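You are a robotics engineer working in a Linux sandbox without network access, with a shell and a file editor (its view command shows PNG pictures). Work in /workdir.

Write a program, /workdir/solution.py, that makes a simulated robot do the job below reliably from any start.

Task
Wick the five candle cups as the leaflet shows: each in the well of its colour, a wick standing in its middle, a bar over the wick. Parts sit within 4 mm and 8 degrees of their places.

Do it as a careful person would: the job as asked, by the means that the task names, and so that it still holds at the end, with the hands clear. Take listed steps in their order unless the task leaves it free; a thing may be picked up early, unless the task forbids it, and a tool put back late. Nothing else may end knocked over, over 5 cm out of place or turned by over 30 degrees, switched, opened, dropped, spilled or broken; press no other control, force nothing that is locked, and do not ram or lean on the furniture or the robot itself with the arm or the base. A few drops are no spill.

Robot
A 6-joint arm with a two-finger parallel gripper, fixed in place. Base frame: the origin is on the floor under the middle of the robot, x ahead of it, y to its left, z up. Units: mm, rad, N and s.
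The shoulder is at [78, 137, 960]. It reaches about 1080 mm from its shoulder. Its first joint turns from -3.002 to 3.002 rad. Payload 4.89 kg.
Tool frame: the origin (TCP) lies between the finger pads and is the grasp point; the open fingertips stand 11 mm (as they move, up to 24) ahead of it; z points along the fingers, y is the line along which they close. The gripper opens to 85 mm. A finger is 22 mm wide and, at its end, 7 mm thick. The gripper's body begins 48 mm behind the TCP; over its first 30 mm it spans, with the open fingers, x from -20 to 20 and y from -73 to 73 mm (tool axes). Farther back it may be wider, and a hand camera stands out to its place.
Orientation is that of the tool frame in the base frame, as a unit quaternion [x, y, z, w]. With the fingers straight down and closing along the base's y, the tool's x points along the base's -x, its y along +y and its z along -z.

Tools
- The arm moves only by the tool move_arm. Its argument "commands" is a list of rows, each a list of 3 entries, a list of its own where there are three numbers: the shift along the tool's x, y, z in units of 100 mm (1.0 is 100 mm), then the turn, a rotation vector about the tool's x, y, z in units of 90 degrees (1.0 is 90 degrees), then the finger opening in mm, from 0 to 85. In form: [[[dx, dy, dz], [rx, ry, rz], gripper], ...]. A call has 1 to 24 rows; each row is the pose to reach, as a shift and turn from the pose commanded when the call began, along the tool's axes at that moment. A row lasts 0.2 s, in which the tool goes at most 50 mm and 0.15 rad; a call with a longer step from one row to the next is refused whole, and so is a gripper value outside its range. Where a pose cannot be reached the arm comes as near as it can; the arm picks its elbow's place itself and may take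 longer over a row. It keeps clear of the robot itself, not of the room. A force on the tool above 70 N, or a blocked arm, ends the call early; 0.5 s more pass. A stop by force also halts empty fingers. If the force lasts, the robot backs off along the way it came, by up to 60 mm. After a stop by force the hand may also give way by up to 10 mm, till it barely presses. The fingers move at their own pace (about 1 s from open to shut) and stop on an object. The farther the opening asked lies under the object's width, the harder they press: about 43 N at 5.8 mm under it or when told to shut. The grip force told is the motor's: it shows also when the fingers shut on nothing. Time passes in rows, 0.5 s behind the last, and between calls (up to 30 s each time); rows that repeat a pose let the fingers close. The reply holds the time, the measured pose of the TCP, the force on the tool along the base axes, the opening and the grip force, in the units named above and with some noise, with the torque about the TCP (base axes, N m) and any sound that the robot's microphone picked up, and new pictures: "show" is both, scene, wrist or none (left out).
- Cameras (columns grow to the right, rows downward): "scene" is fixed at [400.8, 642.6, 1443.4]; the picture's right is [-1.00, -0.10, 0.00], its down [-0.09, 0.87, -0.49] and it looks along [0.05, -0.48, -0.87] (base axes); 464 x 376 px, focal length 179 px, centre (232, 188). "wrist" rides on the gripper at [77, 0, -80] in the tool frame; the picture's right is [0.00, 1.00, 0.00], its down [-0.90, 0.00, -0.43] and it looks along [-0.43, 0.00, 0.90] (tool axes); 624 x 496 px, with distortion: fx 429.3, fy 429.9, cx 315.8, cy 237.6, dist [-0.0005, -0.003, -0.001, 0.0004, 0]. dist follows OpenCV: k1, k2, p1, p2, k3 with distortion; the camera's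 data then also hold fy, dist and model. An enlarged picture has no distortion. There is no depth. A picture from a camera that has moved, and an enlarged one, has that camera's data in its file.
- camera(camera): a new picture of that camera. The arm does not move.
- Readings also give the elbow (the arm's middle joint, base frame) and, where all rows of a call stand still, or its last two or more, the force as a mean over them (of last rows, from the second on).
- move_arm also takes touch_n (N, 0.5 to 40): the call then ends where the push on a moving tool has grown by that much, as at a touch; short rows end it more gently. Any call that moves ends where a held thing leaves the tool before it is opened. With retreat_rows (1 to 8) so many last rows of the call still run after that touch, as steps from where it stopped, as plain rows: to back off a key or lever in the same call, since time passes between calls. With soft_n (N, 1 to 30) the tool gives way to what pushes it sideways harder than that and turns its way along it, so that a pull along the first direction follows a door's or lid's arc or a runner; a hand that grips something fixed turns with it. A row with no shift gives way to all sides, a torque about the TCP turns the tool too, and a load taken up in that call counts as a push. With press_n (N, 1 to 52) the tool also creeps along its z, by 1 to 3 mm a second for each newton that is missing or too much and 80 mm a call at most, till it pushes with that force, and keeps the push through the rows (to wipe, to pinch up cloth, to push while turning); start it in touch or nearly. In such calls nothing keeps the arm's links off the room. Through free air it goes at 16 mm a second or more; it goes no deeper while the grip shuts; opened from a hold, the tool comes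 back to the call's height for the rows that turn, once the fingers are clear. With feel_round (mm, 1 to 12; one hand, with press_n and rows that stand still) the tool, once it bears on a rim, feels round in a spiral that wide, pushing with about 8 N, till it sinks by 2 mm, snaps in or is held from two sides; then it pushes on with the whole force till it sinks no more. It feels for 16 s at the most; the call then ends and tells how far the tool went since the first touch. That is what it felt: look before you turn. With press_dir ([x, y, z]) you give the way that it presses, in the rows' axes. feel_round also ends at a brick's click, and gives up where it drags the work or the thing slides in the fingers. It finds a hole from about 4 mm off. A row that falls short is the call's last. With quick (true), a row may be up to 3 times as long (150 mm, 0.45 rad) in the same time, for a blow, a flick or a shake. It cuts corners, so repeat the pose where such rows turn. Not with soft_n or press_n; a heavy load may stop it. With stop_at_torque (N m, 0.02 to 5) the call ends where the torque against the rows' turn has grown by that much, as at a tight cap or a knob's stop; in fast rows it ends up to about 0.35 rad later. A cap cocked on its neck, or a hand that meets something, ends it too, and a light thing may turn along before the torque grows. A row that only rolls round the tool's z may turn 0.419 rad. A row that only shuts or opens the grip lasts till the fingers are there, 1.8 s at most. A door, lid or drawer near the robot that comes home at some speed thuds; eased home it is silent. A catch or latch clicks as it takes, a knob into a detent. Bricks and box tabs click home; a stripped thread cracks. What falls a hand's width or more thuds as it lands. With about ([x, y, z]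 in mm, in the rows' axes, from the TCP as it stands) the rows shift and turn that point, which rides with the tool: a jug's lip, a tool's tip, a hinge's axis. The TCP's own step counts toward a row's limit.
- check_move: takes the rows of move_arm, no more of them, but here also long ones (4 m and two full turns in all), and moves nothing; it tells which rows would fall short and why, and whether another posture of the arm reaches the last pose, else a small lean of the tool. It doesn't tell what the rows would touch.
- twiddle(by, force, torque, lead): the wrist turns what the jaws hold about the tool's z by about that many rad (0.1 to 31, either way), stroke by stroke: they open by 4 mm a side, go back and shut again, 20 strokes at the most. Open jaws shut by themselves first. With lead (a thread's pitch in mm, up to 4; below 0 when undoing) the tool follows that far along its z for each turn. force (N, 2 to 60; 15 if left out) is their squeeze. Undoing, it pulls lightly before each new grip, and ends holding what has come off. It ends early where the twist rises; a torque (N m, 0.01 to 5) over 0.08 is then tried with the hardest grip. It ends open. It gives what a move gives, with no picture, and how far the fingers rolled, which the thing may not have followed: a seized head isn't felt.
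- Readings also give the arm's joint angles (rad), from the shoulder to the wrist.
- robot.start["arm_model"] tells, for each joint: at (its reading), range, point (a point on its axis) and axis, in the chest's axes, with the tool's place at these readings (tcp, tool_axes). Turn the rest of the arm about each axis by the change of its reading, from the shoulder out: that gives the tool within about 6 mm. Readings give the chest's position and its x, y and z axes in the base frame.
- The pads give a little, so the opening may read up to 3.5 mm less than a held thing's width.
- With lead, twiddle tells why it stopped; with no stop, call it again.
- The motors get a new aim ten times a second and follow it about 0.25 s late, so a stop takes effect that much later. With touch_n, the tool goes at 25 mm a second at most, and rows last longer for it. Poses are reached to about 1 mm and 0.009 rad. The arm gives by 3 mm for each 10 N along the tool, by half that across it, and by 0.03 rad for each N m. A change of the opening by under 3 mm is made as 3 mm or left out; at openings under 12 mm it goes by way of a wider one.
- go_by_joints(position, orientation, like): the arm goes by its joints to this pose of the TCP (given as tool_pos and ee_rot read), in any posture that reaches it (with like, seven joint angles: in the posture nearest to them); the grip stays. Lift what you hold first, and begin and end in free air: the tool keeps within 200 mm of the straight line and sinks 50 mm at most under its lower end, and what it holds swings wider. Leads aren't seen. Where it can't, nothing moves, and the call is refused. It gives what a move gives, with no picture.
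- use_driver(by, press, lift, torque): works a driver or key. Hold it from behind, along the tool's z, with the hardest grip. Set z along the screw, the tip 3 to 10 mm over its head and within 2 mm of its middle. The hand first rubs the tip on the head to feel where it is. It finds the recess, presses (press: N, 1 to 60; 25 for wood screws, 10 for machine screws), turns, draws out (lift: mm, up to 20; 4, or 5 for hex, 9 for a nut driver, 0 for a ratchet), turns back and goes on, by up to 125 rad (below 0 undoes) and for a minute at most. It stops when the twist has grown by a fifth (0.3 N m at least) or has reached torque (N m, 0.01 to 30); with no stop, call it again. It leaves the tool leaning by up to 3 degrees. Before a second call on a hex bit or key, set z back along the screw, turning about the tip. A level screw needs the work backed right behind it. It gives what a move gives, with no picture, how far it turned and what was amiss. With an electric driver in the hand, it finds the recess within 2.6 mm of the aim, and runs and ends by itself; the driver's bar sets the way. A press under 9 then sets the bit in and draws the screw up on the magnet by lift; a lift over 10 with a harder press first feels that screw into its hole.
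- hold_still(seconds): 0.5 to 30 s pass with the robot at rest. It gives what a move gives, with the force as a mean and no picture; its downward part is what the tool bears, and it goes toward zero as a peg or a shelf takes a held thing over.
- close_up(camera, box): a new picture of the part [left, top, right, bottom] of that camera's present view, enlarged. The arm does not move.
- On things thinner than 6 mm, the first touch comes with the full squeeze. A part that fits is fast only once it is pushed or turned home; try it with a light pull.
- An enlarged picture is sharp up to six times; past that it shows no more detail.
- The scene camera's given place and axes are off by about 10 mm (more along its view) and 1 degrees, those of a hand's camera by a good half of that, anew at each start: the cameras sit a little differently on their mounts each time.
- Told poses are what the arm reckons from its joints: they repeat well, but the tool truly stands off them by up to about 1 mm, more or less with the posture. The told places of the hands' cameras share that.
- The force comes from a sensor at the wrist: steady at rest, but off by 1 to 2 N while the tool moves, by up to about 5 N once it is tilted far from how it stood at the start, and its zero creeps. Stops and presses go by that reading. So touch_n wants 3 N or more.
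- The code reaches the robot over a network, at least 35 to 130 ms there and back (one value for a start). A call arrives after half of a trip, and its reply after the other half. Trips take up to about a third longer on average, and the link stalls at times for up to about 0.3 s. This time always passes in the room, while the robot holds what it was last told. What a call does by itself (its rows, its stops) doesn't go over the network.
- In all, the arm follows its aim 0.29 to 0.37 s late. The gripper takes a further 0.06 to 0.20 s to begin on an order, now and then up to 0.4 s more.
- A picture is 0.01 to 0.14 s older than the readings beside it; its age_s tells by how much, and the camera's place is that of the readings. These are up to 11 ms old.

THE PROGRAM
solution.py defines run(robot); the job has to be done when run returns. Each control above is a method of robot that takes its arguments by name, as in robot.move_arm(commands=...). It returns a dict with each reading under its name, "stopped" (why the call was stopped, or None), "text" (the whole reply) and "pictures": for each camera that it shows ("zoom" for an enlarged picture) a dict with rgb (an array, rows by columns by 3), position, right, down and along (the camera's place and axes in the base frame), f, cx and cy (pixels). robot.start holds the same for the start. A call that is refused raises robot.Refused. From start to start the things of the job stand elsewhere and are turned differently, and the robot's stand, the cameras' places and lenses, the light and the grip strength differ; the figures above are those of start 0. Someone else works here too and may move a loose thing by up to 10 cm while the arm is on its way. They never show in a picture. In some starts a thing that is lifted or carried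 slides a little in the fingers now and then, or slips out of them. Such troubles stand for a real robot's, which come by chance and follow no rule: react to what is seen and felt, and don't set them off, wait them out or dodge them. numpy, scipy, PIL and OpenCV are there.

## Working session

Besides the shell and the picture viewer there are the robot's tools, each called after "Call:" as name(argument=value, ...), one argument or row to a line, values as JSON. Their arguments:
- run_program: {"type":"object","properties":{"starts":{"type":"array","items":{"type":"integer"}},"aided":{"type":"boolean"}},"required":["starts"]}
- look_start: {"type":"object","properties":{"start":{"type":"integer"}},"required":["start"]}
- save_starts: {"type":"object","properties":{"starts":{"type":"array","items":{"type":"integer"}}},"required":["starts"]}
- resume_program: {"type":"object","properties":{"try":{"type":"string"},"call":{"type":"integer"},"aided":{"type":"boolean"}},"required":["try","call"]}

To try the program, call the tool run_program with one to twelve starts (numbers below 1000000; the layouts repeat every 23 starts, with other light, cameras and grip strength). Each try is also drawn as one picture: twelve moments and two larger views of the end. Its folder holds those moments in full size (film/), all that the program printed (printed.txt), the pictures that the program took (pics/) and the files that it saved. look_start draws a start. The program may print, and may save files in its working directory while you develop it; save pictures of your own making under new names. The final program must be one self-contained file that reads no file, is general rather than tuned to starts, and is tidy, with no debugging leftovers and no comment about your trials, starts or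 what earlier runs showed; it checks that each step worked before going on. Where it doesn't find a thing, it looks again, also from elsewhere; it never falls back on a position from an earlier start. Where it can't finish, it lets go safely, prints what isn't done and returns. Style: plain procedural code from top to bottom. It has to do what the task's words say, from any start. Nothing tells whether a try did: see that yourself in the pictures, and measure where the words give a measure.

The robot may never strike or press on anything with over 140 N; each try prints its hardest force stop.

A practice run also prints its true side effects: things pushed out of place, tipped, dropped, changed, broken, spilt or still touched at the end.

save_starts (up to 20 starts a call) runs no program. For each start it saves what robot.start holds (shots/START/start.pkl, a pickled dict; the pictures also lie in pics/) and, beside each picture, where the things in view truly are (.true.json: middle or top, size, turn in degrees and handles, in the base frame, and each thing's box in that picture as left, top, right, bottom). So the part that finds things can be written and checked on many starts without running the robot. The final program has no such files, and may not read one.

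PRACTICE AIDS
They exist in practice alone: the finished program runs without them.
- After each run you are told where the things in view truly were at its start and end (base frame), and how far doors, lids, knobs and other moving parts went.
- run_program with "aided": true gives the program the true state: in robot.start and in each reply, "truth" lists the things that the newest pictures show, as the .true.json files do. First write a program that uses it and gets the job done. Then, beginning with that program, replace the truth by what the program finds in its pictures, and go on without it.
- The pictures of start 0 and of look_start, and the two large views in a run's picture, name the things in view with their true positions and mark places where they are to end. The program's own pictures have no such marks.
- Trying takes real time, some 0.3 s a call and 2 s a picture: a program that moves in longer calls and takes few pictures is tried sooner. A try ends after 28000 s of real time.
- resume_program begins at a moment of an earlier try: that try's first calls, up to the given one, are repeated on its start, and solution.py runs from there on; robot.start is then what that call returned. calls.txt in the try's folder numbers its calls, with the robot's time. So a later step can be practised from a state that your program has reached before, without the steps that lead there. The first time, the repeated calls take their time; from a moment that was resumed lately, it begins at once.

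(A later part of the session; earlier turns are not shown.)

Call:
run_program(
  starts=[2,4,12,14,1,20],
  aided=true,
)

```text
start 2: the program crashed; ended at 751 s after 260 calls; force stops 0; side effects: none; picture: runs/010_start2/film.png
truly, at the start (base frame, mm): pouring jig middle [208.0, 723.0, 762.0], turned 0.0 degrees; candle cup middle [-128.0, 659.0, 776.0], turned 52.0 degrees; tabbed wick middle [421.0, 442.0, 780.0], turned -171.0 degrees; centring bar middle [458.0, 610.0, 763.0], turned 0.0 degrees; candle cup middle [249.0, 527.0, 776.0], turned 41.0 degrees; tabbed wick middle [438.0, 499.0, 789.0], turned 64.0 degrees; centring bar middle [558.0, 611.0, 763.0], turned 0.0 degrees; candle cup middle [39.0, 614.0, 776.0], turned -146.0 degrees; tabbed wick middle [509.0, 497.0, 789.0], turned 0.0 degrees; centring bar middle [458.0, 660.0, 763.0], turned 0.0 degrees; candle cup middle [18.0, 503.0, 776.0], turned -31.0 degrees; tabbed wick middle [419.0, 552.0, 789.0], turned 0.0 degrees; centring bar middle [540.0, 742.0, 755.0], turned -21.0 degrees; candle cup middle [-164.0, 554.0, 776.0], turned -72.0 degrees; tabbed wick middle [479.0, 552.0, 789.0], turned 0.0 degrees; centring bar middle [469.0, 761.0, 752.0], turned -112.0 degrees
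truly, at the end (base frame, mm): pouring jig middle [208.0, 723.0, 762.0], turned 0.0 degrees; candle cup middle [64.0, 729.0, 790.0], turned 42.0 degrees; tabbed wick middle [351.0, 732.0, 809.0], turned -152.0 degrees; centring bar middle [137.0, 731.0, 820.0], turned 90.0 degrees; candle cup middle [136.0, 730.0, 790.0], turned 82.0 degrees; tabbed wick middle [208.0, 731.0, 809.0], turned 93.0 degrees; centring bar middle [208.0, 731.0, 820.0], turned -90.0 degrees; candle cup middle [208.0, 731.0, 790.0], turned -126.0 degrees; tabbed wick middle [280.0, 732.0, 809.0], turned 20.0 degrees; centring bar middle [66.0, 728.0, 820.0], turned 81.0 degrees; candle cup middle [279.0, 731.0, 790.0], turned -12.0 degrees; tabbed wick middle [64.0, 729.0, 812.0], turned 6.0 degrees; centring bar middle [280.0, 732.0, 820.0], turned 90.0 degrees; candle cup middle [351.0, 731.0, 790.0], turned -153.0 degrees; tabbed wick middle [136.0, 731.0, 809.0], turned 30.0 degrees; centring bar middle [351.0, 731.0, 820.0], turned -90.0 degrees
as
Looking again: a wick isn't where it was
Looking again: a wick isn't where it was
Looking again: a wick isn't where it was
Looking again: a wick isn't where it was
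Looking again: the wick isn't in the hand
Looking again: a wick isn't where it was
Traceback (most recent call last):
  File "solution.py", line 1433, in do_step
    world.well = pick(world, part, well)
                 ~~~~^^^^^^^^^^^^^^^^^^^
  File "solution.py", line 1257, in pick
    raise Trouble(f"a {part.kind} isn't where it was")
<run_path>.Trouble: a wick isn't where it was

During handling of the above exception, another exception occurred:

Traceback (most recent call last):
  File "solution.py", line 1479, in run
    do_job(world)
    ~~~~~~^^^^^^^
  File "solution.py", line 1456, in do_job
    if not do_step(world, kind):
           ~~~~~~~^^^^^^^^^^^^^
  File "solution.py", line 1441, in do_step
    recover(world, world.tool[:3, 3] if world.held or world.reply["stopped"] else part.pose[:3, 3])
    ~~~~~~~^^^^^^^^^^^^^^^^^^^^^^^^^^^^^^^^^^^^^^^^^^^^^^^^^^^^^^^^^^^^^^^^^^^^^^^^^^^^^^^^^^^^^^^^
  File "solution.py", line 1423, in recover
    look_around(world, place)
    ~~~~~~~~~~~^^^^^^^^^^^^^^
  File "solution.py", line 1209, in look_around
    take_stock(world, look(world, [(x, y, outward + yaw, pitch) for yaw, pitch in ((-40, 0), (0, 10), (40, 0))]))
                      ~~~~^^^^^^^^^^^^^^^^^^^^^^^^^^^^^^^^^^^^^^^^^^^^^^^^^^^^^^^^^^^^^^^^^^^^^^^^^^^^^^^^^^^^^^
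  File "solution.py", line 1145, in look
    views.append(travel(world, aloft(world, tool), picture=True))
                 ~~~~~~^^^^^^^^^^^^^^^^^^^^^^^^^^^^^^^^^^^^^^^^^
  File "solution.py", line 957, in travel
    return move_freely(world, rise + path + sink, picture=picture)
  File "solution.py", line 914, in move_freely
    view = move(world, poses + poses[-1:] * (2 if picture else 0), step, picture)
  File "solution.py", line 906, in move
    view = take_reply(world, world.robot.move_arm(commands=commands, **options, **show))
                             ~~~~~~~~~~~~~~~~~~~~^^^^^^^^^^^^^^^^^^^^^^^^^^^^^^^^^^^^^^
  File "solution.py", line 1504, in g
    if world.reply['t'] > CAP: log('CAP'); raise SystemError('cap')
                                           ^^^^^^^^^^^^^^^^^^^^^^^^
SystemError: cap

start 4: the program ran to its end; ended at 620 s after 250 calls; force stops 0; side effects: none; picture: runs/010_start4/film.png
truly, at the start (base frame, mm): pouring jig middle [186.0, 674.0, 762.0], turned 0.0 degrees; candle cup middle [-80.0, 467.0, 776.0], turned 3.0 degrees; tabbed wick middle [345.0, 433.0, 789.0], turned -43.0 degrees; centring bar middle [436.0, 560.0, 763.0], turned 0.0 degrees; candle cup middle [-192.0, 429.0, 776.0], turned 125.0 degrees; tabbed wick middle [426.0, 447.0, 789.0], turned 0.0 degrees; centring bar middle [536.0, 560.0, 763.0], turned 0.0 degrees; candle cup middle [218.0, 445.0, 776.0], turned 172.0 degrees; tabbed wick middle [486.0, 447.0, 789.0], turned 0.0 degrees; centring bar middle [436.0, 610.0, 763.0], turned 0.0 degrees; candle cup middle [-180.0, 606.0, 776.0], turned -104.0 degrees; tabbed wick middle [396.0, 502.0, 789.0], turned 0.0 degrees; centring bar middle [573.0, 673.0, 755.0], turned 100.0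 degrees; candle cup middle [-9.0, 563.0, 776.0], turned 129.0 degrees; tabbed wick middle [456.0, 502.0, 789.0], turned 0.0 degrees; centring bar middle [498.0, 713.0, 755.0], turned -147.0 degrees
truly, at the end (base frame, mm): pouring jig middle [186.0, 674.0, 762.0], turned 0.0 degrees; candle cup middle [43.0, 682.0, 790.0], turned -6.0 degrees; tabbed wick middle [114.0, 682.0, 809.0], turned -11.0 degrees; centring bar middle [43.0, 683.0, 820.0], turned 90.0 degrees; candle cup middle [114.0, 682.0, 790.0], turned 124.0 degrees; tabbed wick middle [258.0, 683.0, 809.0], turned 20.0 degrees; centring bar middle [114.0, 682.0, 820.0], turned 90.0 degrees; candle cup middle [186.0, 682.0, 790.0], turned -168.0 degrees; centring bar middle [331.0, 682.0, 820.0], turned -90.0 degrees; candle cup middle [259.0, 682.0, 790.0], turned -105.0 degrees; tabbed wick middle [43.0, 683.0, 809.0], turned 39.0 degrees; centring bar middle [186.0, 682.0, 820.0], turned -90.0 degrees; candle cup middle [330.0, 681.0, 790.0], turned 108.0 degrees; tabbed wick middle [186.0, 683.0, 809.0], turned 30.0 degrees; centring bar middle [259.0, 682.0, 820.0], turned -90.0 degrees; candle board middle [186.0, 575.0, 750.0], turned 0.0 degrees
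truly, parts that move: small shipping carton left bottom flap turns from 90 (shut) to 0 (open) degrees: 0 at the start, 0 to 0 on the way, 0 at the end
Looking again: the place for the bar isn't as it was
Looking again: the place for the bar isn't as it was
Looking again: the place for the bar isn't as it was
Looking again: the place for the bar isn't as it was
Looking again: the place for the bar isn't as it was
end t=620 undone []

start 12: the program ran to its end; ended at 435 s after 168 calls; force stops 0; side effects: none; picture: runs/010_start12/film.png
truly, at the start (base frame, mm): pouring jig middle [255.0, 684.0, 762.0], turned 0.0 degrees; candle cup middle [146.0, 492.0, 776.0], turned 50.0 degrees; tabbed wick middle [430.0, 375.0, 746.0], turned 172.0 degrees; centring bar middle [505.0, 570.0, 763.0], turned 0.0 degrees; candle cup middle [235.0, 521.0, 776.0], turned 17.0 degrees; tabbed wick middle [495.0, 457.0, 789.0], turned 0.0 degrees; centring bar middle [634.0, 566.0, 761.0], turned -142.0 degrees; candle cup middle [-85.0, 649.0, 776.0], turned -164.0 degrees; tabbed wick middle [555.0, 457.0, 789.0], turned 0.0 degrees; centring bar middle [505.0, 620.0, 763.0], turned 0.0 degrees; candle cup middle [-89.0, 500.0, 776.0], turned 126.0 degrees; tabbed wick middle [465.0, 512.0, 789.0], turned 0.0 degrees; centring bar middle [629.0, 697.0, 758.0], turned 174.0 degrees; candle cup middle [-14.0, 599.0, 776.0], turned 179.0 degrees; tabbed wick middle [540.0, 498.0, 789.0], turned 88.0 degrees; centring bar middle [573.0, 740.0, 751.0], turned -13.0 degrees
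truly, at the end (base frame, mm): pouring jig middle [255.0, 684.0, 762.0], turned 0.0 degrees; candle cup middle [110.0, 692.0, 790.0], turned 60.0 degrees; centring bar middle [184.0, 692.0, 820.0], turned 90.0 degrees; candle cup middle [184.0, 692.0, 790.0], turned 58.0 degrees; tabbed wick middle [183.0, 692.0, 809.0], turned 40.0 degrees; centring bar middle [255.0, 693.0, 820.0], turned -90.0 degrees; candle cup middle [255.0, 693.0, 790.0], turned -154.0 degrees; tabbed wick middle [327.0, 693.0, 809.0], turned 29.0 degrees; centring bar middle [110.0, 692.0, 820.0], turned 90.0 degrees; candle cup middle [327.0, 692.0, 790.0], turned 57.0 degrees; tabbed wick middle [110.0, 693.0, 809.0], turned 30.0 degrees; centring bar middle [326.0, 692.0, 820.0], turned -91.0 degrees; candle cup middle [399.0, 693.0, 790.0], turned 119.0 degrees; tabbed wick middle [255.0, 694.0, 809.0], turned 117.0 degrees; centring bar middle [399.0, 693.0, 820.0], turned -90.0 degrees; candle leaflet middle [255.0, 845.0, 873.0], turned 0.0 degrees
Looking again: the place for the bar isn't as it was
end t=435 undone []

start 14: the program crashed; ended at 752 s after 258 calls; force stops 1, the hardest at 70 N; side effects: none; picture: runs/010_start14/film.png
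truly, at the start (base frame, mm): pouring jig middle [105.0, 684.0, 762.0], turned 0.0 degrees; candle cup middle [-262.0, 466.0, 776.0], turned 76.0 degrees; tabbed wick middle [182.0, 398.0, 780.0], turned -126.0 degrees; centring bar middle [285.0, 563.0, 755.0], turned 44.0 degrees; candle cup middle [-20.0, 466.0, 776.0], turned 157.0 degrees; tabbed wick middle [345.0, 457.0, 789.0], turned 0.0 degrees; centring bar middle [482.0, 593.0, 762.0], turned 3.0 degrees; candle cup middle [85.0, 537.0, 776.0], turned -177.0 degrees; tabbed wick middle [405.0, 457.0, 789.0], turned 0.0 degrees; centring bar middle [355.0, 620.0, 763.0], turned 0.0 degrees; candle cup middle [-176.0, 416.0, 772.0], turned 8.0 degrees; tabbed wick middle [315.0, 512.0, 789.0], turned 0.0 degrees; centring bar middle [461.0, 732.0, 752.0], turned -129.0 degrees; candle cup middle [107.0, 468.0, 776.0], turned -178.0 degrees; tabbed wick middle [375.0, 512.0, 789.0], turned 0.0 degrees; centring bar middle [341.0, 700.0, 757.0], turned -162.0 degrees
truly, at the end (base frame, mm): pouring jig middle [105.0, 684.0, 762.0], turned 0.0 degrees; tabbed wick middle [249.0, 693.0, 809.0], turned -107.0 degrees; candle cup middle [33.0, 692.0, 790.0], turned 177.0 degrees; tabbed wick middle [99.0, 699.0, 822.0], turned 24.0 degrees; centring bar middle [124.0, 677.0, 826.0], turned -134.0 degrees; candle cup middle [105.0, 692.0, 790.0], turned -145.0 degrees; candle cup middle [178.0, 693.0, 790.0], turned 3.0 degrees; centring bar middle [165.0, 483.0, 755.0], turned -93.0 degrees; candle cup middle [250.0, 692.0, 790.0], turned -147.0 degrees; centring bar middle [248.0, 692.0, 820.0], turned -90.0 degrees; candle board middle [105.0, 585.0, 750.0], turned 0.0 degrees; candle leaflet middle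 [108.0, 849.0, 873.0], turned 1.0 degrees
Looking again: stopped in row 5: the held thing left the tool; the commanded pose is now the measured one
Looking again: stopped in row 5: the held thing left the tool; the commanded pose is now the measured one
Looking again: stopped in row 4: the held thing left the tool; the commanded pose is now the measured one
Looking again: the bar isn't in the hand
Looking again: a wick isn't where it was
Looking again: stopped in row 8: the arm was blocked; the commanded pose is now the measured one
Looking again: stopped in row 7: the arm was blocked; the commanded pose is now the measured one
Looking again: stopped in row 7: the force on the tool passed its limit at 70 N (the readings are from after the stop); the commanded pose is now the measured one
Looking again: a wick isn't where it was
Traceback (most recent call last):
  File "solution.py", line 1433, in do_step
    world.well = pick(world, part, well)
                 ~~~~^^^^^^^^^^^^^^^^^^^
  File "solution.py", line 1257, in pick
    raise Trouble(f"a {part.kind} isn't where it was")
<run_path>.Trouble: a wick isn't where it was

During handling of the above exception, another exception occurred:

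Traceback (most recent call last):
  File "solution.py", line 1479, in run
    do_job(world)
    ~~~~~~^^^^^^^
  File "solution.py", line 1456, in do_job
    if not do_step(world, kind):
           ~~~~~~~^^^^^^^^^^^^^
  File "solution.py", line 1441, in do_step
    recover(world, world.tool[:3, 3] if world.held or world.reply["stopped"] else part.pose[:3, 3])
    ~~~~~~~^^^^^^^^^^^^^^^^^^^^^^^^^^^^^^^^^^^^^^^^^^^^^^^^^^^^^^^^^^^^^^^^^^^^^^^^^^^^^^^^^^^^^^^^
  File "solution.py", line 1422, in recover
    move(world, [aloft(world, world.tool)], step=25)
    ~~~~^^^^^^^^^^^^^^^^^^^^^^^^^^^^^^^^^^^^^^^^^^^^
  File "solution.py", line 906, in move
    view = take_reply(world, world.robot.move_arm(commands=commands, **options, **show))
                             ~~~~~~~~~~~~~~~~~~~~^^^^^^^^^^^^^^^^^^^^^^^^^^^^^^^^^^^^^^
  File "solution.py", line 1504, in g
    if world.reply['t'] > CAP: log('CAP'); raise SystemError('cap')
                                           ^^^^^^^^^^^^^^^^^^^^^^^^
SystemError: cap

start 1: the program ran to its end; ended at 536 s after 209 calls; force stops 0; side effects: none; picture: runs/010_start1/film.png
truly, at the start (base frame, mm): pouring jig middle [301.0, 719.0, 762.0], turned -179.0 degrees; candle cup middle [221.0, 555.0, 776.0], turned 161.0 degrees; tabbed wick middle [439.0, 431.0, 780.0], turned -19.0 degrees; centring bar middle [536.0, 611.0, 763.0], turned 28.0 degrees; candle cup middle [-10.0, 526.0, 776.0], turned 90.0 degrees; tabbed wick middle [545.0, 507.0, 789.0], turned 0.0 degrees; centring bar middle [675.0, 626.0, 763.0], turned 24.0 degrees; candle cup middle [22.0, 636.0, 776.0], turned 47.0 degrees; tabbed wick middle [605.0, 507.0, 789.0], turned 0.0 degrees; centring bar middle [636.0, 753.0, 755.0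], turned -7.0 degrees; candle cup middle [-64.0, 644.0, 776.0], turned -156.0 degrees; tabbed wick middle [515.0, 562.0, 789.0], turned 0.0 degrees; centring bar middle [635.0, 686.0, 763.0], turned 176.0 degrees; candle cup middle [331.0, 521.0, 776.0], turned 52.0 degrees; tabbed wick middle [575.0, 562.0, 789.0], turned 0.0 degrees; centring bar middle [563.0, 757.0, 755.0], turned 71.0 degrees
truly, at the end (base frame, mm): pouring jig middle [301.0, 719.0, 762.0], turned -179.0 degrees; candle cup middle [445.0, 713.0, 790.0], turned 127.0 degrees; tabbed wick middle [445.0, 714.0, 809.0], turned 2.0 degrees; centring bar middle [158.0, 708.0, 820.0], turned 91.0 degrees; candle cup middle [373.0, 713.0, 790.0], turned 31.0 degrees; tabbed wick middle [301.0, 711.0, 809.0], turned 31.0 degrees; centring bar middle [373.0, 713.0, 820.0], turned 91.0 degrees; candle cup middle [301.0, 711.0, 790.0], turned -17.0 degrees; tabbed wick middle [373.0, 713.0, 809.0], turned 21.0 degrees; centring bar middle [445.0, 714.0, 820.0], turned 91.0 degrees; candle cup middle [229.0, 711.0, 790.0], turned -146.0 degrees; tabbed wick middle [157.0, 709.0, 809.0], turned 30.0 degrees; centring bar middle [229.0, 711.0, 820.0], turned -89.0 degrees; candle cup middle [157.0, 708.0, 790.0], turned 73.0 degrees; tabbed wick middle [229.0, 711.0, 809.0], turned 18.0 degrees; centring bar middle [302.0, 711.0, 820.0], turned 90.0 degrees
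Looking again: stopped in row 5: the held thing left the tool; the commanded pose is now the measured one
Looking again: a bar isn't where it was
Looking again: a wick isn't where it was
Looking again: a wick isn't where it was
Not done: the wick at well 5.
end t=536 undone [('wick', 4)]

start 20: the program ran to its end; ended at 551 s after 205 calls; force stops 0; side effects: none; picture: runs/010_start20/film.png
truly, at the start (base frame, mm): pouring jig middle [405.0, 684.0, 762.0], turned 0.0 degrees; candle cup middle [44.0, 420.0, 773.0], turned -130.0 degrees; tabbed wick middle [572.0, 378.0, 746.0], turned -4.0 degrees; centring bar middle [655.0, 570.0, 763.0], turned 0.0 degrees; candle cup middle [126.0, 523.0, 776.0], turned -173.0 degrees; tabbed wick middle [645.0, 457.0, 789.0], turned 0.0 degrees; centring bar middle [755.0, 570.0, 763.0], turned 0.0 degrees; candle cup middle [46.0, 639.0, 776.0], turned -100.0 degrees; tabbed wick middle [705.0, 457.0, 789.0], turned 0.0 degrees; centring bar middle [685.0, 607.0, 761.0], turned 17.0 degrees; candle cup middle [45.0, 544.0, 776.0], turned 121.0 degrees; tabbed wick middle [615.0, 512.0, 789.0], turned 0.0 degrees; centring bar middle [795.0, 683.0, 760.0], turned -14.0 degrees; candle cup middle [380.0, 514.0, 776.0], turned -59.0 degrees; tabbed wick middle [675.0, 512.0, 789.0], turned 0.0 degrees; centring bar middle [717.0, 690.0, 755.0], turned 91.0 degrees
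truly, at the end (base frame, mm): pouring jig middle [405.0, 684.0, 762.0], turned 0.0 degrees; candle cup middle [261.0, 693.0, 790.0], turned -128.0 degrees; centring bar middle [261.0, 694.0, 820.0], turned 90.0 degrees; candle cup middle [332.0, 692.0, 790.0], turned 137.0 degrees; tabbed wick middle [405.0, 692.0, 809.0], turned 20.0 degrees; centring bar middle [405.0, 691.0, 820.0], turned 90.0 degrees; candle cup middle [405.0, 691.0, 790.0], turned -160.0 degrees; tabbed wick middle [478.0, 692.0, 809.0], turned 31.0 degrees; centring bar middle [333.0, 691.0, 820.0], turned 90.0 degrees; candle cup middle [478.0, 691.0, 790.0], turned 61.0 degrees; tabbed wick middle [262.0, 694.0, 809.0], turned 30.0 degrees; centring bar middle [478.0, 692.0, 820.0], turned -90.0 degrees; candle cup middle [549.0, 692.0, 790.0], turned -79.0 degrees; tabbed wick middle [333.0, 692.0, 809.0], turned 30.0 degrees; centring bar middle [548.0, 693.0, 820.0], turned 89.0 degrees; candle leaflet middle [405.0, 845.0, 873.0], turned 0.0 degrees
Looking again: a bar isn't where it was
end t=551 undone []
```

```bash
cd /workdir; grep -v ' stock \|parts:' runs/010_start12/log.txt | cut -c1-175 | sed -n '30,200p'
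```

```text
  44   132s pick cup [-14.2 598.1 776.8] tilt 0 -> well 4 cost 0 grip 52/70 lean 0
  45   136s     pick cup mark 0.78 d [0.2 0.1 0. ] rot [0. 0. 0.] vs truth [-0.  -0.8  0.8] tilt 0/0
  47   140s   grip missed -0.1 gap 51.2 force 22 None
  48   144s     hold cup mark 0.74 d [ 0.5  0.6 -1.4] rot [ 0.3 -0.1  0. ] vs truth [-0.2 -0.6 -1.6] tilt 0/0
  48   144s     jig jig mark 0.88 d [ 0.3 -0.1  0. ] rot [ 0. -0.  0.] vs truth [-0.  -0.7 12.3] tilt 0/0
  50   148s   put missed -0.3 off [-0.2 -0.2] force [0.0, 0.4, 0.6] stopped in row 2: the force on the tool 
  52   151s     left cup mark 0.84 d [-0.4 -0.1  0.1] rot [ 0.1 -0.   0. ] vs truth [ 0.2 -0.8 -0.1] tilt 0/0
  52   151s pick wick [464.9 511.  789.3] tilt 0 -> well 0 cost 0 grip 3/21 lean 0
  53   154s     pick wick mark 0.86 d [0.  0.3 0. ] rot [0. 0. 0.] vs truth [-0.1 -0.7  0.3] tilt 0/0
  55   157s   grip missed 0.4 gap 3.2 force 33 None
  56   161s     hold wick mark 0.80 d [-0.1  0.1  0. ] rot [-0.1 -0.   0. ] vs truth [-0.2 -0.3 -0.1] tilt 8/8
  56   161s     target cup mark 0.76 d [-0.5 -0.5  0. ] rot [ 0. -0. -0.] vs truth [-0.8 -1.2 -0.2] tilt 0/0
  58   166s   put missed 1.5 off [0.4 0.2] force [0.1, 0.2, 0.4] stopped in row 4: the force on the tool 
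  59   167s   slid off [-0.3 -0.4  0. ] force [0.4, -0.3, -0.1] None
  61   170s     left wick mark 0.86 d [-1.1  2.1  0. ] rot [ 1.3  0.1 -0. ] vs truth [-0.4  0.4 -0.2] tilt 1/0
  61   170s pick wick [494.8 456.  789.3] tilt 0 -> well 1 cost 0 grip 3/21 lean 0
  62   174s     pick wick mark 0.84 d [0.1 0.2 0. ] rot [0. 0. 0.] vs truth [-0.1 -0.7  0.3] tilt 0/0
  64   178s   grip missed -0.1 gap 3.2 force 33 None
  65   182s     hold wick mark 0.80 d [ 0.  -0.3 -0. ] rot [-0.   0.1 -0. ] vs truth [-0.5 -1.   0.2] tilt 8/8
  65   182s     target cup mark 0.67 d [ 0.8 -0.3  0. ] rot [ 0.  0. -0.] vs truth [-0.5 -0.9 -0.2] tilt 0/0
  67   187s   put missed 1.7 off [0.  0.3] force [-0.1, 0.7, 1.5] stopped in row 4: the force on the tool 
  68   188s   slid off [ 0.  -0.5  0.1] force [0.0, 0.4, 0.1] None
  70   191s     left wick mark 0.87 d [-0.2  0.9  0. ] rot [1.1 0.1 0. ] vs truth [-0.5  0.3 -0.2] tilt 1/0
  70   191s pick wick [539.7 496.9 789.3] tilt 0 -> well 2 cost 0 grip 3/21 lean 0
  71   195s     pick wick mark 0.84 d [0.1 0.1 0. ] rot [ 0.  0. -0.] vs truth [-0.1 -0.9  0.3] tilt 0/0
  73   198s   grip missed 0.4 gap 3.2 force 33 None
  74   203s     hold wick mark 0.80 d [-0.  -0.2 -0. ] rot [ 0.  -0.3  0. ] vs truth [-0.6 -0.9  0.6] tilt 7/8
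  74   203s     target cup mark 0.72 d [-0.3 -0.4  0. ] rot [0. 0. 0.] vs truth [-0.6 -1.  -0.2] tilt 0/0
  76   207s   put missed 1.6 off [ 0.2 -0.1] force [0.3, 0.1, 1.5] stopped in row 4: the force on the tool 
  77   209s   slid off [0.5 0.2 0.1] force [0.4, -0.5, 0.1] None
  79   212s     left wick mark 0.88 d [0.2 2.5 0. ] rot [ 1.3 -0.   0. ] vs truth [-0.1 -0.1 -0.2] tilt 1/0
  79   212s pick wick [554.8 456.1 789.3] tilt 0 -> well 3 cost 0 grip 3/21 lean 0
  80   215s     pick wick mark 0.85 d [ 0.2 -0.1  0. ] rot [0. 0. 0.] vs truth [-0.  -1.   0.3] tilt 0/0
  82   219s   grip missed 0.2 gap 3.2 force 33 None
  83   223s     hold wick mark 0.79 d [-0.   0.4  0. ] rot [ 0.   0.5 -0. ] vs truth [-0.2  0.2  0.7] tilt 9/8
  83   223s     target cup mark 0.66 d [ 0.3 -0.5  0. ] rot [ 0. -0.  0.] vs truth [ 0.  -1.2 -0.2] tilt 0/0
  85   227s   put missed 1.6 off [-0.1 -0.5] force [0.4, 0.0, 1.0] stopped in row 4: the force on the tool 
  86   229s   slid off [ 0.  -0.3  0. ] force [0.0, -0.7, 0.2] None
  88   232s     left wick mark 0.88 d [0.5 1.7 0. ] rot [ 1.5 -0.1 -0. ] vs truth [ 0.2  0.  -0.2] tilt 1/0
  88   232s pick wick [430.  374.4 745.7] tilt 95 -> well None cost 57 grip 3/21 lean 50
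  90   243s     pick wick mark 0.77 d [0.1 0.1 0. ] rot [ 0.  -2.2  0. ] vs truth [ 0.2 -0.5 -0.2] tilt 93/96
  92   246s   grip missed -0.4 gap 3.2 force 33 None
  94   256s     hold wick mark 0.63 d [0.3 0.1 0.2] rot [ 0.1 -0.4 -0. ] vs truth [ 0.4 -0.8 -0.1] tilt 1/3
 100   270s pick wick [342.7 497.5 789.3] tilt 0 -> well 4 cost 0 grip 3/21 lean 0
 101   273s     pick wick mark 0.85 d [-0.   0.2  0. ] rot [0. 0. 0.] vs truth [-0.3 -0.3  0.3] tilt 0/0
 103   277s   grip missed -0.2 gap 3.2 force 33 None
 104   280s     hold wick mark 0.79 d [-0.   0.1 -0. ] rot [-0.  -0.5 -0. ] vs truth [-0.4 -1.2 -0.1] tilt 7/7
 104   280s     target cup mark 0.78 d [-0.6 -0.4  0. ] rot [ 0. -0.  0.] vs truth [ 0.1 -1.  -0.2] tilt 0/0
 106   284s   put missed 1.6 off [0.2 0. ] force [0.3, 0.4, 0.5] stopped in row 4: the force on the tool 
 107   286s   slid off [ 0.1 -0.1  0.1] force [0.4, -1.5, 0.5] None
 109   289s     left wick mark 0.86 d [0.2 2.5 0. ] rot [ 1.6 -0.4  0. ] vs truth [-0.1  0.9 -0.2] tilt 2/0
 113   300s pick bar [504.9 619.6 762.4] tilt 0 -> well 0 cost 2 grip 16/34 lean 0
 114   304s     pick bar mark 0.72 d [ 0.3 -0.2  0.1] rot [1.  0.3 0.4] vs truth [ 0.1 -0.6 -0.5] tilt 1/0
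 116   308s   grip missed 0.2 gap 16.0 force 31 None
 117   314s     hold bar mark 0.65 d [ 0.   0.2 -0. ] rot [-0.8 -0.2  0.1] vs truth [-0.8  0.  -0.4] tilt 1/1
 117   314s     target cup mark 0.68 d [-0.7  0.5  0. ] rot [ 0. -0.  0.] vs truth [-0.  -0.1 -0.2] tilt 0/0
 117   314s     target wick mark 0.91 d [-0.6  3.4 -2.3] rot [-1.  -0.1  0. ] vs truth [-0.8  2.2 -0.2] tilt 0/0
 119   318s   put missed 0.4 off [ 0.5 -0.1] force [-0.3, 0.3, 0.8] stopped in row 3: the force on the tool 
 121   321s     left bar mark 0.75 d [-1.   0.2  0.2] rot [ 1.9 -0.4  0.2] vs truth [-0.4 -0.5 -0.5] tilt 2/0
 121   321s pick bar [505.  569.6 762. ] tilt 0 -> well 1 cost 2 grip 16/34 lean 0
 123   327s     pick bar mark 0.69 d [ 0.4 -0.3  0.1] rot [ 1.2 -0.   0.3] vs truth [ 0.4 -0.7 -0.9] tilt 1/0
 125   331s   grip missed -0.7 gap 16.0 force 30 None
 126   336s     hold bar mark 0.72 d [ 0.1 -0.2  0.2] rot [-1.1  0.  -0.2] vs truth [-0.5 -0.7  0.1] tilt 1/1
 126   336s     target cup mark 0.74 d [ 0.7 -0.   0. ] rot [0. 0. 0.] vs truth [-0.6 -0.7 -0.2] tilt 0/0
 126   336s     target wick mark 0.92 d [-0.3  4.4 -0.8] rot [-6.3 -1.  -0. ] vs truth [-0.7  3.2  0.6] tilt 6/0
 128   339s   put missed 30.9 off [-1.9  9.3] force [-0.7, 0.4, 1.9] stopped in row 2: the force on the tool 
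 130   342s     hold bar mark 0.69 d [-0.1 -0.2  0.2] rot [0.2 0.2 0.2] vs truth [ 0.1 -1.1 -0.7] tilt 0/0
 130   342s     target cup mark 0.70 d [ 0.8 -0.3 -0. ] rot [0. 0. 0.] vs truth [-0.5 -0.9 -0.2] tilt 0/0
 130   342s     target wick mark 0.00 d [-0.1 -0.1 -1.6] rot [ 0.4 -0.3 -0.1] vs truth [-0.5 -1.3 -0.2] tilt 1/0
 130   342s TROUBLE [168.6 691.7 893.6] the place for the bar isn't as it was
 135   353s     hold bar mark 0.69 d [0.  0.2 0.1] rot [-0.1  0.8 -0. ] vs truth [ 0.1 -0.   0. ] tilt 1/0
 135   353s     target cup mark 0.72 d [0.8 0.1 0. ] rot [ 0.  0. -0.] vs truth [-0.5 -0.5 -0.2] tilt 0/0
 135   353s     target wick mark 0.43 d [ 1.4 -0.5 -1.2] rot [ 1.9  2.8 -0.1] vs truth [ 1.  -1.6  0.3] tilt 4/0
 137   357s   put missed 1.1 off [-0.  -0.2] force [-0.6, 0.7, 0.7] stopped in row 3: the force on the tool 
 139   360s     left bar mark 0.84 d [0.2 0.1 0. ] rot [ 2.6 -0.4  0. ] vs truth [-1.2 -0.6 -0.7] tilt 3/0
 139   360s pick bar [633.4 565.5 761.3] tilt 13 -> well 2 cost 5 grip 16/34 lean 13
 140   365s     pick bar mark 0.73 d [ 0.8 -0.3  0. ] rot [-5.2  0.8 -0.3] vs truth [-0.8 -0.8  0.4] tilt 11/12
 140   365s pick bar [634.2 565.2 761.4] tilt 10 -> well 2 cost 6 grip 16/34 lean 10
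 141   367s     pick bar mark 0.73 d [0.1 0.1 0.1] rot [1.1 1.2 0. ] vs truth [-0.6 -0.7  0.5] tilt 13/12
 143   372s   grip missed 0.1 gap 16.0 force 31 None
 144   375s     hold bar mark 0.62 d [-0.1 -0.2 -0.4] rot [-0.3 -0.9  0.2] vs truth [-0.2 -0.9 -0. ] tilt 1/1
 144   375s     target cup mark 0.69 d [-0.4  0.6  0. ] rot [ 0. -0.  0.] vs truth [-0.7 -1.  -0.2] tilt 0/0
 144   375s     target wick mark 0.94 d [-0.3  2.9 -0.7] rot [-3.2 -0.3 -0.2] vs truth [-1.   1.8  0.3] tilt 3/0
 146   379s   put missed 0.3 off [0.7 0.4] force [-0.9, 0.2, -0.1] stopped in row 3: the force on the tool 
 148   382s     left bar mark 0.71 d [0.3 1.  0. ] rot [ 1.6 -0.4 -0.2] vs truth [-0.1 -0.6 -0.6] tilt 2/0
 148   382s pick bar [628.6 696.5 758.2] tilt 32 -> well 3 cost 29 grip 66/84 lean 2
 149   387s     pick bar mark 0.85 d [ 0.3  0.5 -0.1] rot [-2.1 -0.2  0.4] vs truth [-0.1  0.   0.1] tilt 30/30
 151   390s   grip missed 0.5 gap 65.9 force 23 None
 152   395s     hold bar mark 0.67 d [ 0.3 -0.   0.1] rot [ 1.5 -0.   0.2] vs truth [-0.7 -0.2 -0.1] tilt 2/1
 152   395s     target cup mark 0.63 d [0.1 0.  0. ] rot [-0.  0.  0.] vs truth [-0.2 -0.6 -0.2] tilt 0/0
 152   395s     target wick mark 0.86 d [-0.1 -0.2 -3. ] rot [-0.1  0.   0. ] vs truth [-0.5 -0.7 -0.2] tilt 0/0
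 154   399s   put missed 0.9 off [-0.6 -0.4] force [0.6, 1.7, 2.8] stopped in row 3: the force on the tool 
 156   402s     left bar mark 0.93 d [-1.3 -0.4  0.1] rot [ 0.5  0.2 -0.1] vs truth [-0.6 -1.  -0.6] tilt 1/0
 156   402s pick bar [572.2 739.7 750.7] tilt 10 -> well 4 cost 8 grip 66/84 lean 11
 157   407s     pick bar mark 0.85 d [ 0.1  0.5 -0.1] rot [ 0.6 -0.9  0.8] vs truth [-0.7 -0.8 -0.4] tilt 10/10
 159   411s   grip missed 0.7 gap 65.9 force 22 None
 160   415s     hold bar mark 0.71 d [-0.   0.   0.5] rot [-0.4 -0.2  0.2] vs truth [ 0.1 -0.8  0.1] tilt 1/0
 160   415s     target cup mark 0.74 d [-0.2  0.8  0. ] rot [0. 0. 0.] vs truth [-0.5 -0.9 -0.2] tilt 0/0
 160   415s     target wick mark 0.89 d [ 0.4 -0.4 -0.8] rot [-1.2  0.1 -0. ] vs truth [-0.1 -0.3 -0.2] tilt 0/0
 162   419s   put missed 0.4 off [ 0.2 -0.1] force [-0.3, -0.1, -0.8] stopped in row 3: the force on the tool 
 164   422s     left bar mark 0.82 d [ 0.8  0.8 -0. ] rot [-0.8  0.1 -0.3] vs truth [ 0.4 -0.8 -0.7] tilt 1/0
 168   435s END undone [] cpu 39
```

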